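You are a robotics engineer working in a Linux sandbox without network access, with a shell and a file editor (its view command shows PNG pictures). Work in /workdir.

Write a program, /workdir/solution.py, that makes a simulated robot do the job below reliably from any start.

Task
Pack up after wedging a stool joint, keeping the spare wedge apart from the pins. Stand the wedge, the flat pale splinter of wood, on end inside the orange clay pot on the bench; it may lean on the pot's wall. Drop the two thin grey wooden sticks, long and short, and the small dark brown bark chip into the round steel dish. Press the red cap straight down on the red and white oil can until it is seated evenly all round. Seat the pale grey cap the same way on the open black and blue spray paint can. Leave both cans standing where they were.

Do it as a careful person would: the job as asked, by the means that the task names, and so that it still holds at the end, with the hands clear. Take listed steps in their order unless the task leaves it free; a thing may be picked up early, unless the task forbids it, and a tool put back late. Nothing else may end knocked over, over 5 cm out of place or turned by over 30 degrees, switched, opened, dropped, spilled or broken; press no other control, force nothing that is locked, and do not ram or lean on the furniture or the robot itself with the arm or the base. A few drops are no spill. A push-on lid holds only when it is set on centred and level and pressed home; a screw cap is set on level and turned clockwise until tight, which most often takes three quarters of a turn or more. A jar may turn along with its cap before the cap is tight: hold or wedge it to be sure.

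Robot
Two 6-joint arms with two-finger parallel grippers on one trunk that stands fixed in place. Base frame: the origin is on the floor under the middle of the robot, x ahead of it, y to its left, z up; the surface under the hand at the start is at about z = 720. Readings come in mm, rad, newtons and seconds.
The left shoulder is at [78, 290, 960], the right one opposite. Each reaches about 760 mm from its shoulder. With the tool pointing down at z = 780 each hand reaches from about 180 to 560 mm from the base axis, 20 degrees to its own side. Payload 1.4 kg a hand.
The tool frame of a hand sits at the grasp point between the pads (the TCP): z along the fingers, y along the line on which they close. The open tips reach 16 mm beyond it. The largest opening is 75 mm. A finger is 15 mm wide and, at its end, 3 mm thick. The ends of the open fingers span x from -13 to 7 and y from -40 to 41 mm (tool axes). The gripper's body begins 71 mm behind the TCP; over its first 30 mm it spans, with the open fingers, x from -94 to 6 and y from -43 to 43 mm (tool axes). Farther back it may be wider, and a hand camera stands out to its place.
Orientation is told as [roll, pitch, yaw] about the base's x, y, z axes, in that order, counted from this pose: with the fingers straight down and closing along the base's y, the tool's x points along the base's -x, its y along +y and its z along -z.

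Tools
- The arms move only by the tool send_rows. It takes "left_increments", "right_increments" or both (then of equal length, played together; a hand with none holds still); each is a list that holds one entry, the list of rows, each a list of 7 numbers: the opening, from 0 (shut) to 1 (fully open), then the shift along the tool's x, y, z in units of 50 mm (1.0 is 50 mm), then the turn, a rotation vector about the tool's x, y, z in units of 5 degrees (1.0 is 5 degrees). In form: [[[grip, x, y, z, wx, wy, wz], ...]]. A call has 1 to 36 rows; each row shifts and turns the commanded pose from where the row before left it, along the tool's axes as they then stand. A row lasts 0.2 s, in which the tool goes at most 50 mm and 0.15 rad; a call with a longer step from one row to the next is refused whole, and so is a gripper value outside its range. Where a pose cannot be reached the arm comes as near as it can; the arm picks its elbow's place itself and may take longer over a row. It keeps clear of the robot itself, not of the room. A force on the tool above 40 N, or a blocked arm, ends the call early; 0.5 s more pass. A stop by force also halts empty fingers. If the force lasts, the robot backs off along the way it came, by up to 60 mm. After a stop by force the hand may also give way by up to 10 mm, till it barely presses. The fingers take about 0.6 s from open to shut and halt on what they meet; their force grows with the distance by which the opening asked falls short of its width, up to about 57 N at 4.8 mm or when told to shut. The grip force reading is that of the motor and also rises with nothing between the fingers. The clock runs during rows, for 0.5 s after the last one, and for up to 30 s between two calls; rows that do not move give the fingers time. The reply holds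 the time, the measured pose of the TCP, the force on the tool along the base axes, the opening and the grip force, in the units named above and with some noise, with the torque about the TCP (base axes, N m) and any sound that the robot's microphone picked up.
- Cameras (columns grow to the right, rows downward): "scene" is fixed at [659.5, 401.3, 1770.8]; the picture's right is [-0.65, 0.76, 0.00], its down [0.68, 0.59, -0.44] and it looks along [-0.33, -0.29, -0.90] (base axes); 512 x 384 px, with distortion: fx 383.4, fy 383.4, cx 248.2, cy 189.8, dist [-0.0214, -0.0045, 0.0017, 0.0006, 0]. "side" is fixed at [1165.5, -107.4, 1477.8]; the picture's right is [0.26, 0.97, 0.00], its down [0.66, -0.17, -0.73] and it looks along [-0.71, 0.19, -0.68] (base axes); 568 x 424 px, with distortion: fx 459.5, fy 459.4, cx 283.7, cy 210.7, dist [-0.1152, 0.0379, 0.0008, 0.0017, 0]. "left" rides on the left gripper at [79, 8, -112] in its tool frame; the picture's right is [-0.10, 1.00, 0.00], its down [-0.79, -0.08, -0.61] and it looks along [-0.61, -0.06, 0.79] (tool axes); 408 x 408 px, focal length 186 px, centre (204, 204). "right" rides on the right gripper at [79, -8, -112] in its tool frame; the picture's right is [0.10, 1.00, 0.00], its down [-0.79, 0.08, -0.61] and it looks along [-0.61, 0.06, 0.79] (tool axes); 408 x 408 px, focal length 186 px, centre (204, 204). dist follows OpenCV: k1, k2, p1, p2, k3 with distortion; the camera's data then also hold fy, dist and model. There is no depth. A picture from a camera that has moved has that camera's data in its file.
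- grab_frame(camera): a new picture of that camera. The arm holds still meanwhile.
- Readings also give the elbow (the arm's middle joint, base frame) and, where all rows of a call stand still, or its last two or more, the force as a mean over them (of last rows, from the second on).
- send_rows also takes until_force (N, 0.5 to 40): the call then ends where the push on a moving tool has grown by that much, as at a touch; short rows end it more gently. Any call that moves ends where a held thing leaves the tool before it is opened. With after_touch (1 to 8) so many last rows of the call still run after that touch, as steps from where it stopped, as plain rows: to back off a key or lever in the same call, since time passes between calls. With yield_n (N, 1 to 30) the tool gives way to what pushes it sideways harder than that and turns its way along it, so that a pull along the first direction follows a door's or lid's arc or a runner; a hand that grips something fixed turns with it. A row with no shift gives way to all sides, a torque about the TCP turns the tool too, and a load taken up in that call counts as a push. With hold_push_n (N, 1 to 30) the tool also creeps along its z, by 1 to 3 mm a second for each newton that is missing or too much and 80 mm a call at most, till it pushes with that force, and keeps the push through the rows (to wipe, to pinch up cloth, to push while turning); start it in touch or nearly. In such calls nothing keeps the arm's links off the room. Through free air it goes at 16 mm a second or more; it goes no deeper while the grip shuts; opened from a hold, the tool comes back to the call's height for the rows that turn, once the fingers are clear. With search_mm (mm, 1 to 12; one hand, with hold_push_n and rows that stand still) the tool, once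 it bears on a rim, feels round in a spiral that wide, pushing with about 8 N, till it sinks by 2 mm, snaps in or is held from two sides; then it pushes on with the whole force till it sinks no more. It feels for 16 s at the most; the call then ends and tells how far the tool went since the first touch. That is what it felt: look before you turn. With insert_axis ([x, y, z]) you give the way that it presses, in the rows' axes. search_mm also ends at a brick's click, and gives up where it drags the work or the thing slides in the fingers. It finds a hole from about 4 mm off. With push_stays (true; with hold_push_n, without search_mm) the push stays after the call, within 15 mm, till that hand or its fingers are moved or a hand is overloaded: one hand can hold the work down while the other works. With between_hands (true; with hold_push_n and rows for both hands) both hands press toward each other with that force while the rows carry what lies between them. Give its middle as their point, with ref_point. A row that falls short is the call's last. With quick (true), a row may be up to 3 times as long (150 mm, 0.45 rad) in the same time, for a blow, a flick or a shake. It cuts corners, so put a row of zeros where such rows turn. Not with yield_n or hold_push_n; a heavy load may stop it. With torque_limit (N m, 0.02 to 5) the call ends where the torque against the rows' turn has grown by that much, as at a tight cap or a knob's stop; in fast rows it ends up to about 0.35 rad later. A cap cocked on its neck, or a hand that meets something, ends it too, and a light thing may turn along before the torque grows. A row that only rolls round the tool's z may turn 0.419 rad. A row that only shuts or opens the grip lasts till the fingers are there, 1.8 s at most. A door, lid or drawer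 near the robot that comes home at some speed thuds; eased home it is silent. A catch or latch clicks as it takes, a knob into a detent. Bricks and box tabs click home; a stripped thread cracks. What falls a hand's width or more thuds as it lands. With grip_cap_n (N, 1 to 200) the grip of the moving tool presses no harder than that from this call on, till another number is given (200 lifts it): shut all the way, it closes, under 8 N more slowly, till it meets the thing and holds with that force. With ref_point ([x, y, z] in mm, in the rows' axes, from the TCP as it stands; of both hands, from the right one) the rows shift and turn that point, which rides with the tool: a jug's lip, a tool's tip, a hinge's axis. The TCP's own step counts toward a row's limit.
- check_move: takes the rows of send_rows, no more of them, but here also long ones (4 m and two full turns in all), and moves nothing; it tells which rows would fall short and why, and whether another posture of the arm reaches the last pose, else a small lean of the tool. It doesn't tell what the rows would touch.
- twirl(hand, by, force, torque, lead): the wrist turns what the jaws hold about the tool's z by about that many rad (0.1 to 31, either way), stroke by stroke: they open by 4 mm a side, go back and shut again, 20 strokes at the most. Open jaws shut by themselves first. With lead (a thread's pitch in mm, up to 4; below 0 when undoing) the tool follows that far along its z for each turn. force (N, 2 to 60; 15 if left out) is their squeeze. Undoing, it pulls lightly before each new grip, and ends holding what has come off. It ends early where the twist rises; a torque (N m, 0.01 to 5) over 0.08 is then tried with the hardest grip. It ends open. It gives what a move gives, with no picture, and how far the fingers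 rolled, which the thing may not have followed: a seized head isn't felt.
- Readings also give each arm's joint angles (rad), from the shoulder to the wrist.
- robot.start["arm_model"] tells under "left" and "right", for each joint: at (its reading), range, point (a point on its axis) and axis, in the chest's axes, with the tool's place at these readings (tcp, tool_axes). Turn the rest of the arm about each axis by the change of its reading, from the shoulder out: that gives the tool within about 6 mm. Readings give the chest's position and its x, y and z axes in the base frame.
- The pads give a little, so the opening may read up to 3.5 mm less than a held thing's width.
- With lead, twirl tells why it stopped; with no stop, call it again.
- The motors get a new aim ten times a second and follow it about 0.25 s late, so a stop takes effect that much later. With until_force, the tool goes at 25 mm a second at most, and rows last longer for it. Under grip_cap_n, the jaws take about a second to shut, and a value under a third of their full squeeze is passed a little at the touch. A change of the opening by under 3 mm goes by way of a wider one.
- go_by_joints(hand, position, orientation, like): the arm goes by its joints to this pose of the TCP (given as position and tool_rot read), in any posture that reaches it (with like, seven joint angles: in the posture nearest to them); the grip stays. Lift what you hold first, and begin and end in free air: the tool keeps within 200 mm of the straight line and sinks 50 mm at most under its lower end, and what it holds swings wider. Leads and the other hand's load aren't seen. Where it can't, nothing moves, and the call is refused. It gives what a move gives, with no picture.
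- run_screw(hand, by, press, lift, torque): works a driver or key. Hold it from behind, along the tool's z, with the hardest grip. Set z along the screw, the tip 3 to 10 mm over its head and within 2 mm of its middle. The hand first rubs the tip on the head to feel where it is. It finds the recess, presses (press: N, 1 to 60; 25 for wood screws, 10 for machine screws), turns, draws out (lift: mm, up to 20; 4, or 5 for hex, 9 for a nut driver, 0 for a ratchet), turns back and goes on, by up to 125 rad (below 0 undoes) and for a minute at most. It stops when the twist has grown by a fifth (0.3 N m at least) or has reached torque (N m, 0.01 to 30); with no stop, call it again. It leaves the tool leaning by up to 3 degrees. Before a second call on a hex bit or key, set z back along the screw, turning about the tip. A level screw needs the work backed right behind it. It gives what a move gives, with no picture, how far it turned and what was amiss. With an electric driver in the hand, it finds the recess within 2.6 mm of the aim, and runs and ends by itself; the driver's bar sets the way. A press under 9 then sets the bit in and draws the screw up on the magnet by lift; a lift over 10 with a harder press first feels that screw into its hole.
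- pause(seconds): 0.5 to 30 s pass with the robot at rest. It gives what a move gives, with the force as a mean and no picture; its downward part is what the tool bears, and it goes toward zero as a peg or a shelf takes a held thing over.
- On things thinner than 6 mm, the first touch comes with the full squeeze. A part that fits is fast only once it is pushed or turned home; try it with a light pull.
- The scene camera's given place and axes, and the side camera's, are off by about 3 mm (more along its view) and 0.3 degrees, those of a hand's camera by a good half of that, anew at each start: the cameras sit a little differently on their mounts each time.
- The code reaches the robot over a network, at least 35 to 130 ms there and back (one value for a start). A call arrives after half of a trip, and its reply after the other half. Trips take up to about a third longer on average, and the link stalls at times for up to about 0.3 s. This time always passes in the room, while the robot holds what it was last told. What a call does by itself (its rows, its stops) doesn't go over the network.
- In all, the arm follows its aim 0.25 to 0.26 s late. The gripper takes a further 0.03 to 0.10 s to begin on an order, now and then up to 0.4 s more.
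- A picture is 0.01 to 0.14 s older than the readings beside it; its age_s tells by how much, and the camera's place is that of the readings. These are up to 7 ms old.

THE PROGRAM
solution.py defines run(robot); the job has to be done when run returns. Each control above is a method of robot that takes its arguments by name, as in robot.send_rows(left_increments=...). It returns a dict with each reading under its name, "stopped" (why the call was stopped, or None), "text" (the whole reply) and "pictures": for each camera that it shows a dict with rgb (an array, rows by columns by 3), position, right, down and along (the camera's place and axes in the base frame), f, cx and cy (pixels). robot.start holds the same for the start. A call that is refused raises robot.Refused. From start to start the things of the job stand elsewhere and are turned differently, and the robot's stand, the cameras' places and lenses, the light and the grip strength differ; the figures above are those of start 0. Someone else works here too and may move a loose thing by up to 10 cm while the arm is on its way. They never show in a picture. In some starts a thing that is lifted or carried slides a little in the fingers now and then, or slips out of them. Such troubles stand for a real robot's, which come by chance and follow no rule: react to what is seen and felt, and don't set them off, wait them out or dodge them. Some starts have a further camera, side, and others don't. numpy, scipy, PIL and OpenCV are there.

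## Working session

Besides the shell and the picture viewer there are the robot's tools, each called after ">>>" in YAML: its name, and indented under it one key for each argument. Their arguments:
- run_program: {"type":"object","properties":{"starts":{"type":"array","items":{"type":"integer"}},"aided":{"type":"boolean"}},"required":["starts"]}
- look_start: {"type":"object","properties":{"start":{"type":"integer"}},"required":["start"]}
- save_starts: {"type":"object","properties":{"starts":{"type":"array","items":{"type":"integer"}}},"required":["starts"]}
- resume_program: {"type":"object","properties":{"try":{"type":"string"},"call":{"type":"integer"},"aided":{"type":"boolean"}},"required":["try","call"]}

Start 0 reads:
t: 0.0
left_position: [301.2, 141.3, 1010.7]
left_tool_rot: [-0.01, -0.002, -0.002]
left_force: [0.6, 0.1, -0.5]
left_torque: [-0.02, -0.01, -0.03]
left_finger_gap: 75.1
left_grip_force: 0.0
left_joint angles: [0.503, 0.209, 0.0, 1.471, 1.454, 1.562, 0.501]
left_elbow: [124.9, 263.9, 1217.0]
right_position: [264.0, -76.2, 1010.3]
right_tool_rot: [0.002, -0.011, -0.002]
right_force: [-0.4, -0.1, -0.8]
right_torque: [-0.01, -0.03, 0.01]
right_finger_gap: 75.2
right_grip_force: 0.0
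right_joint angles: [0.737, 0.236, 0.0, 1.438, 1.457, 1.578, 0.74]
right_elbow: [121.3, -247.0, 1217.8]
chest position: [0.1, -0.0, 960.2]
chest axes: [[1.0, -0.0002, 0.0], [0.0002, 1.0, 0.0], [0.0, 0.0, 1.0]]
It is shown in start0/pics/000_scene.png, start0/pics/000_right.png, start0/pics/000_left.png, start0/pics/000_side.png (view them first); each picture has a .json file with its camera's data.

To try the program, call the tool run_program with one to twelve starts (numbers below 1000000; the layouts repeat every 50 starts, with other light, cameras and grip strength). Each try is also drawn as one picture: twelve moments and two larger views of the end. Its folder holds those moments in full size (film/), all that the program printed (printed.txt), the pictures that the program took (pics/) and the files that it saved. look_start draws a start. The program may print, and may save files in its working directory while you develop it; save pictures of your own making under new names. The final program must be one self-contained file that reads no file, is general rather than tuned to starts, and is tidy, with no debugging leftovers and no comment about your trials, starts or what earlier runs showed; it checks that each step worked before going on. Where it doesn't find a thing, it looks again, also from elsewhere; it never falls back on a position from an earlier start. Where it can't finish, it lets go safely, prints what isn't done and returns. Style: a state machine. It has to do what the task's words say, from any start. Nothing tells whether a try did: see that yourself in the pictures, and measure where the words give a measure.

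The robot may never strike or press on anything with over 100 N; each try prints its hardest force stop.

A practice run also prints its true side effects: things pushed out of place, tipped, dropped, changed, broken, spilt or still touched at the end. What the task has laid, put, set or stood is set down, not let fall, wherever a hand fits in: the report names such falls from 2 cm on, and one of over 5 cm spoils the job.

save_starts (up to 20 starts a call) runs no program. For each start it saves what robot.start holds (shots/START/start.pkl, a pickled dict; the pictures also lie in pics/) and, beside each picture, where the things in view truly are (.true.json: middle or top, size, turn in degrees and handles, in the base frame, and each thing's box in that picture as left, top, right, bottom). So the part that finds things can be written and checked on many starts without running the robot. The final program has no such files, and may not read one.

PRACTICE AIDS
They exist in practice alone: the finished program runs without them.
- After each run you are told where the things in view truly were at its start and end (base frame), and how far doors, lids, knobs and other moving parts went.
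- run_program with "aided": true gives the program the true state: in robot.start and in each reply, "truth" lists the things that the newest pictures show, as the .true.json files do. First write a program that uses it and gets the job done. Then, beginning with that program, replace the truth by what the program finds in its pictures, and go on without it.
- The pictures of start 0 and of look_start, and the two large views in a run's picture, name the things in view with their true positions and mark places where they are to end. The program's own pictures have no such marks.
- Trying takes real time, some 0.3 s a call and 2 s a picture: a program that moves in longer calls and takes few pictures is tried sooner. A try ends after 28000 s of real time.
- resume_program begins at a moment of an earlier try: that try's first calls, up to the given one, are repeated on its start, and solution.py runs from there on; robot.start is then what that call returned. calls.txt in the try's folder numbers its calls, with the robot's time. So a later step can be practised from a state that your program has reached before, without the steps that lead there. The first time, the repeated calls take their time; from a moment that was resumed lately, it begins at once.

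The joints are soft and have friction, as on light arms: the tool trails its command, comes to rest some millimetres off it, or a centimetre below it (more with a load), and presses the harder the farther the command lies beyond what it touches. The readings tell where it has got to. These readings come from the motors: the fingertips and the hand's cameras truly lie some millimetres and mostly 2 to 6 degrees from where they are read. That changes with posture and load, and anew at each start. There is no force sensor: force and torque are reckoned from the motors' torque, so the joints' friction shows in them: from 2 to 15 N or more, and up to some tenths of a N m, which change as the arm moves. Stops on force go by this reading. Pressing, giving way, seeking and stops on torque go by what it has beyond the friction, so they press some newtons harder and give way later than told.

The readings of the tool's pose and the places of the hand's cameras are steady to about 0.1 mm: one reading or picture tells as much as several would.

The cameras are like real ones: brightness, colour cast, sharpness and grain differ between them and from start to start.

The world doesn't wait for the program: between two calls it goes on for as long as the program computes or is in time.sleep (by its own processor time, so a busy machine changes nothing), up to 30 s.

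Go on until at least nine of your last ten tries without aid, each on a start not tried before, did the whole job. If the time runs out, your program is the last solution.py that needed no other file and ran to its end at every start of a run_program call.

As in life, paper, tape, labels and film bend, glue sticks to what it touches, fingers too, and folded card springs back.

```bash
cd /workdir && ls -laR . | head -50 && cat start0/pics/*.json; nproc; free -g; python3 -c "import cv2, numpy, scipy; print(cv2.__version__, numpy.__version__, scipy.__version__)"; python3 --version; pip list 2>/dev/null
```

```text
.:
total 16
drwxr-xr-x  4 agent agent 4096 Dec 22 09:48 .
drwxr-xr-x 22 root  root  4096 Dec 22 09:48 ..
drwxr-xr-x  2 agent agent 4096 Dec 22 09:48 pics
drwxr-xr-x  3 agent agent 4096 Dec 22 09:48 start0

./pics:
total 8
drwxr-xr-x 2 agent agent 4096 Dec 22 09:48 .
drwxr-xr-x 4 agent agent 4096 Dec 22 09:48 ..

./start0:
total 12
drwxr-xr-x 3 agent agent 4096 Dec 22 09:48 .
drwxr-xr-x 4 agent agent 4096 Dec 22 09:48 ..
drwxr-xr-x 2 agent agent 4096 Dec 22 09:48 pics

./start0/pics:
total 1252
drwxr-xr-x 2 agent agent   4096 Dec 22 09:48 .
drwxr-xr-x 3 agent agent   4096 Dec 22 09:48 ..
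-rw-r--r-- 1 agent agent    197 Jan  1  1970 000_left.json
-rw-r--r-- 1 agent agent 263869 Jan  1  1970 000_left.png
-rw-r--r-- 1 agent agent    194 Jan  1  1970 000_right.json
-rw-r--r-- 1 agent agent 276324 Jan  1  1970 000_right.png
-rw-r--r-- 1 agent agent    274 Jan  1  1970 000_scene.json
-rw-r--r-- 1 agent agent 338613 Jan  1  1970 000_scene.png
-rw-r--r-- 1 agent agent    273 Jan  1  1970 000_side.json
-rw-r--r-- 1 agent agent 370799 Jan  1  1970 000_side.png
{"position": [223.3, 150.1, 1123.2], "right": [0.0997, 0.995, -0.0121], "down": [0.7862, -0.0713, 0.6138], "along": [0.6098, -0.0706, -0.7893], "f": 186.2, "cx": 204.0, "cy": 204.0, "age_s": 0.032}{"position": [182.6, -84.1, 1120.8], "right": [-0.0946, 0.9956, -0.0007], "down": [0.781, 0.0747, 0.62], "along": [0.6174, 0.0581, -0.7845], "f": 186.2, "cx": 204.0, "cy": 204.0, "age_s": 0.031}{"position": [659.5, 401.3, 1770.8], "right": [-0.6546, 0.756, 0.0], "down": [0.6797, 0.5886, -0.4376], "along": [-0.3308, -0.2865, -0.8992], "f": 383.4, "cx": 248.2, "cy": 189.8, "fy": 383.4, "dist": [-0.0214, -0.0045, 0.0017, 0.0006, 0], "model": "radial", "age_s": 0.028}{"position": [1165.5, -107.4, 1477.8], "right": [0.255, 0.9669, 0.0], "down": [0.6599, -0.174, -0.7309], "along": [-0.7067, 0.1864, -0.6825], "f": 459.5, "cx": 283.7, "cy": 210.7, "fy": 459.4, "dist": [-0.1152, 0.0379, 0.0008, 0.0017, 0], "model": "radial", "age_s": 0.031}2
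               total        used        free      shared  buff/cache   available
Mem:               3           0           3           0           0           3
Swap:              0           0           0
4.12.0 2.3.5 1.16.1
Python 3.13.15
```

View /workdir/start0/pics/000_scene.png

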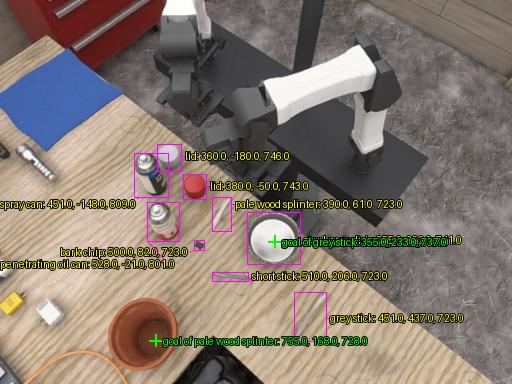

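View /workdir/start0/pics/000_side.png

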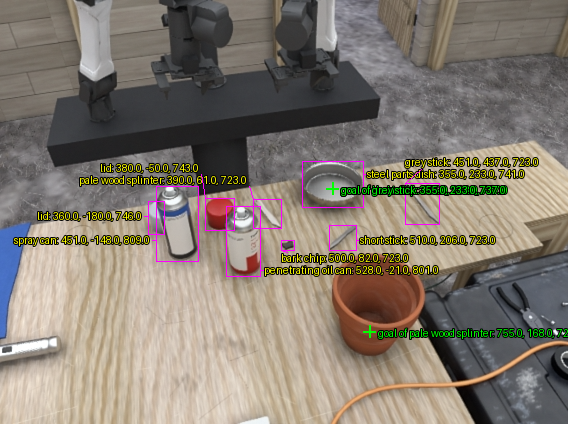

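View /workdir/start0/pics/000_left.png

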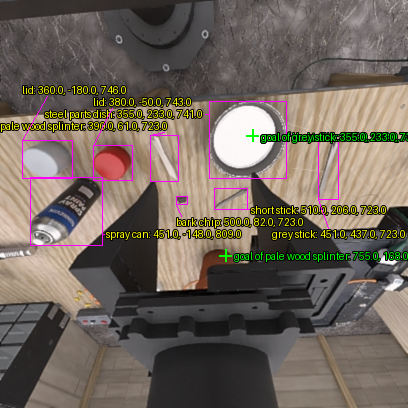

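View /workdir/start0/pics/000_right.png

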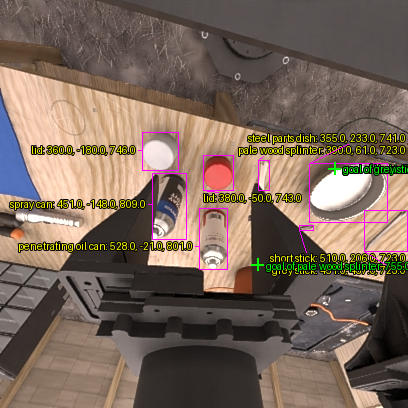

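>>> save_starts:
  starts: [0,1,2,3,4,5,6,7,8,9,10,11,12,13,14,15,16,17,18,19]

```text
shots/0: start.pkl, pics/000_scene.true.json, pics/000_right.true.json, pics/000_left.true.json, pics/000_side.true.json
shots/1: start.pkl, pics/000_scene.true.json, pics/000_right.true.json, pics/000_left.true.json, pics/000_side.true.json
shots/2: start.pkl, pics/000_scene.true.json, pics/000_right.true.json, pics/000_left.true.json, pics/000_side.true.json
shots/3: start.pkl, pics/000_scene.true.json, pics/000_right.true.json, pics/000_left.true.json, pics/000_side.true.json
shots/4: start.pkl, pics/000_scene.true.json, pics/000_right.true.json, pics/000_left.true.json, pics/000_side.true.json
shots/5: start.pkl, pics/000_scene.true.json, pics/000_right.true.json, pics/000_left.true.json, pics/000_side.true.json
shots/6: start.pkl, pics/000_scene.true.json, pics/000_right.true.json, pics/000_left.true.json, pics/000_side.true.json
shots/7: start.pkl, pics/000_scene.true.json, pics/000_right.true.json, pics/000_left.true.json, pics/000_side.true.json
shots/8: start.pkl, pics/000_scene.true.json, pics/000_right.true.json, pics/000_left.true.json, pics/000_side.true.json
shots/9: start.pkl, pics/000_scene.true.json, pics/000_right.true.json, pics/000_left.true.json, pics/000_side.true.json
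shots/10: start.pkl, pics/000_scene.true.json, pics/000_right.true.json, pics/000_left.true.json, pics/000_side.true.json
shots/11: start.pkl, pics/000_scene.true.json, pics/000_right.true.json, pics/000_left.true.json, pics/000_side.true.json
shots/12: start.pkl, pics/000_scene.true.json, pics/000_right.true.json, pics/000_left.true.json, pics/000_side.true.json
shots/13: start.pkl, pics/000_scene.true.json, pics/000_right.true.json, pics/000_left.true.json, pics/000_side.true.json
shots/14: start.pkl, pics/000_scene.true.json, pics/000_right.true.json, pics/000_left.true.json, pics/000_side.true.json
shots/15: start.pkl, pics/000_scene.true.json, pics/000_right.true.json, pics/000_left.true.json, pics/000_side.true.json
shots/16: start.pkl, pics/000_scene.true.json, pics/000_right.true.json, pics/000_left.true.json, pics/000_side.true.json
shots/17: start.pkl, pics/000_scene.true.json, pics/000_right.true.json, pics/000_left.true.json, pics/000_side.true.json
shots/18: start.pkl, pics/000_scene.true.json, pics/000_right.true.json, pics/000_left.true.json, pics/000_side.true.json
shots/19: start.pkl, pics/000_scene.true.json, pics/000_right.true.json, pics/000_left.true.json, pics/000_side.true.json
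```

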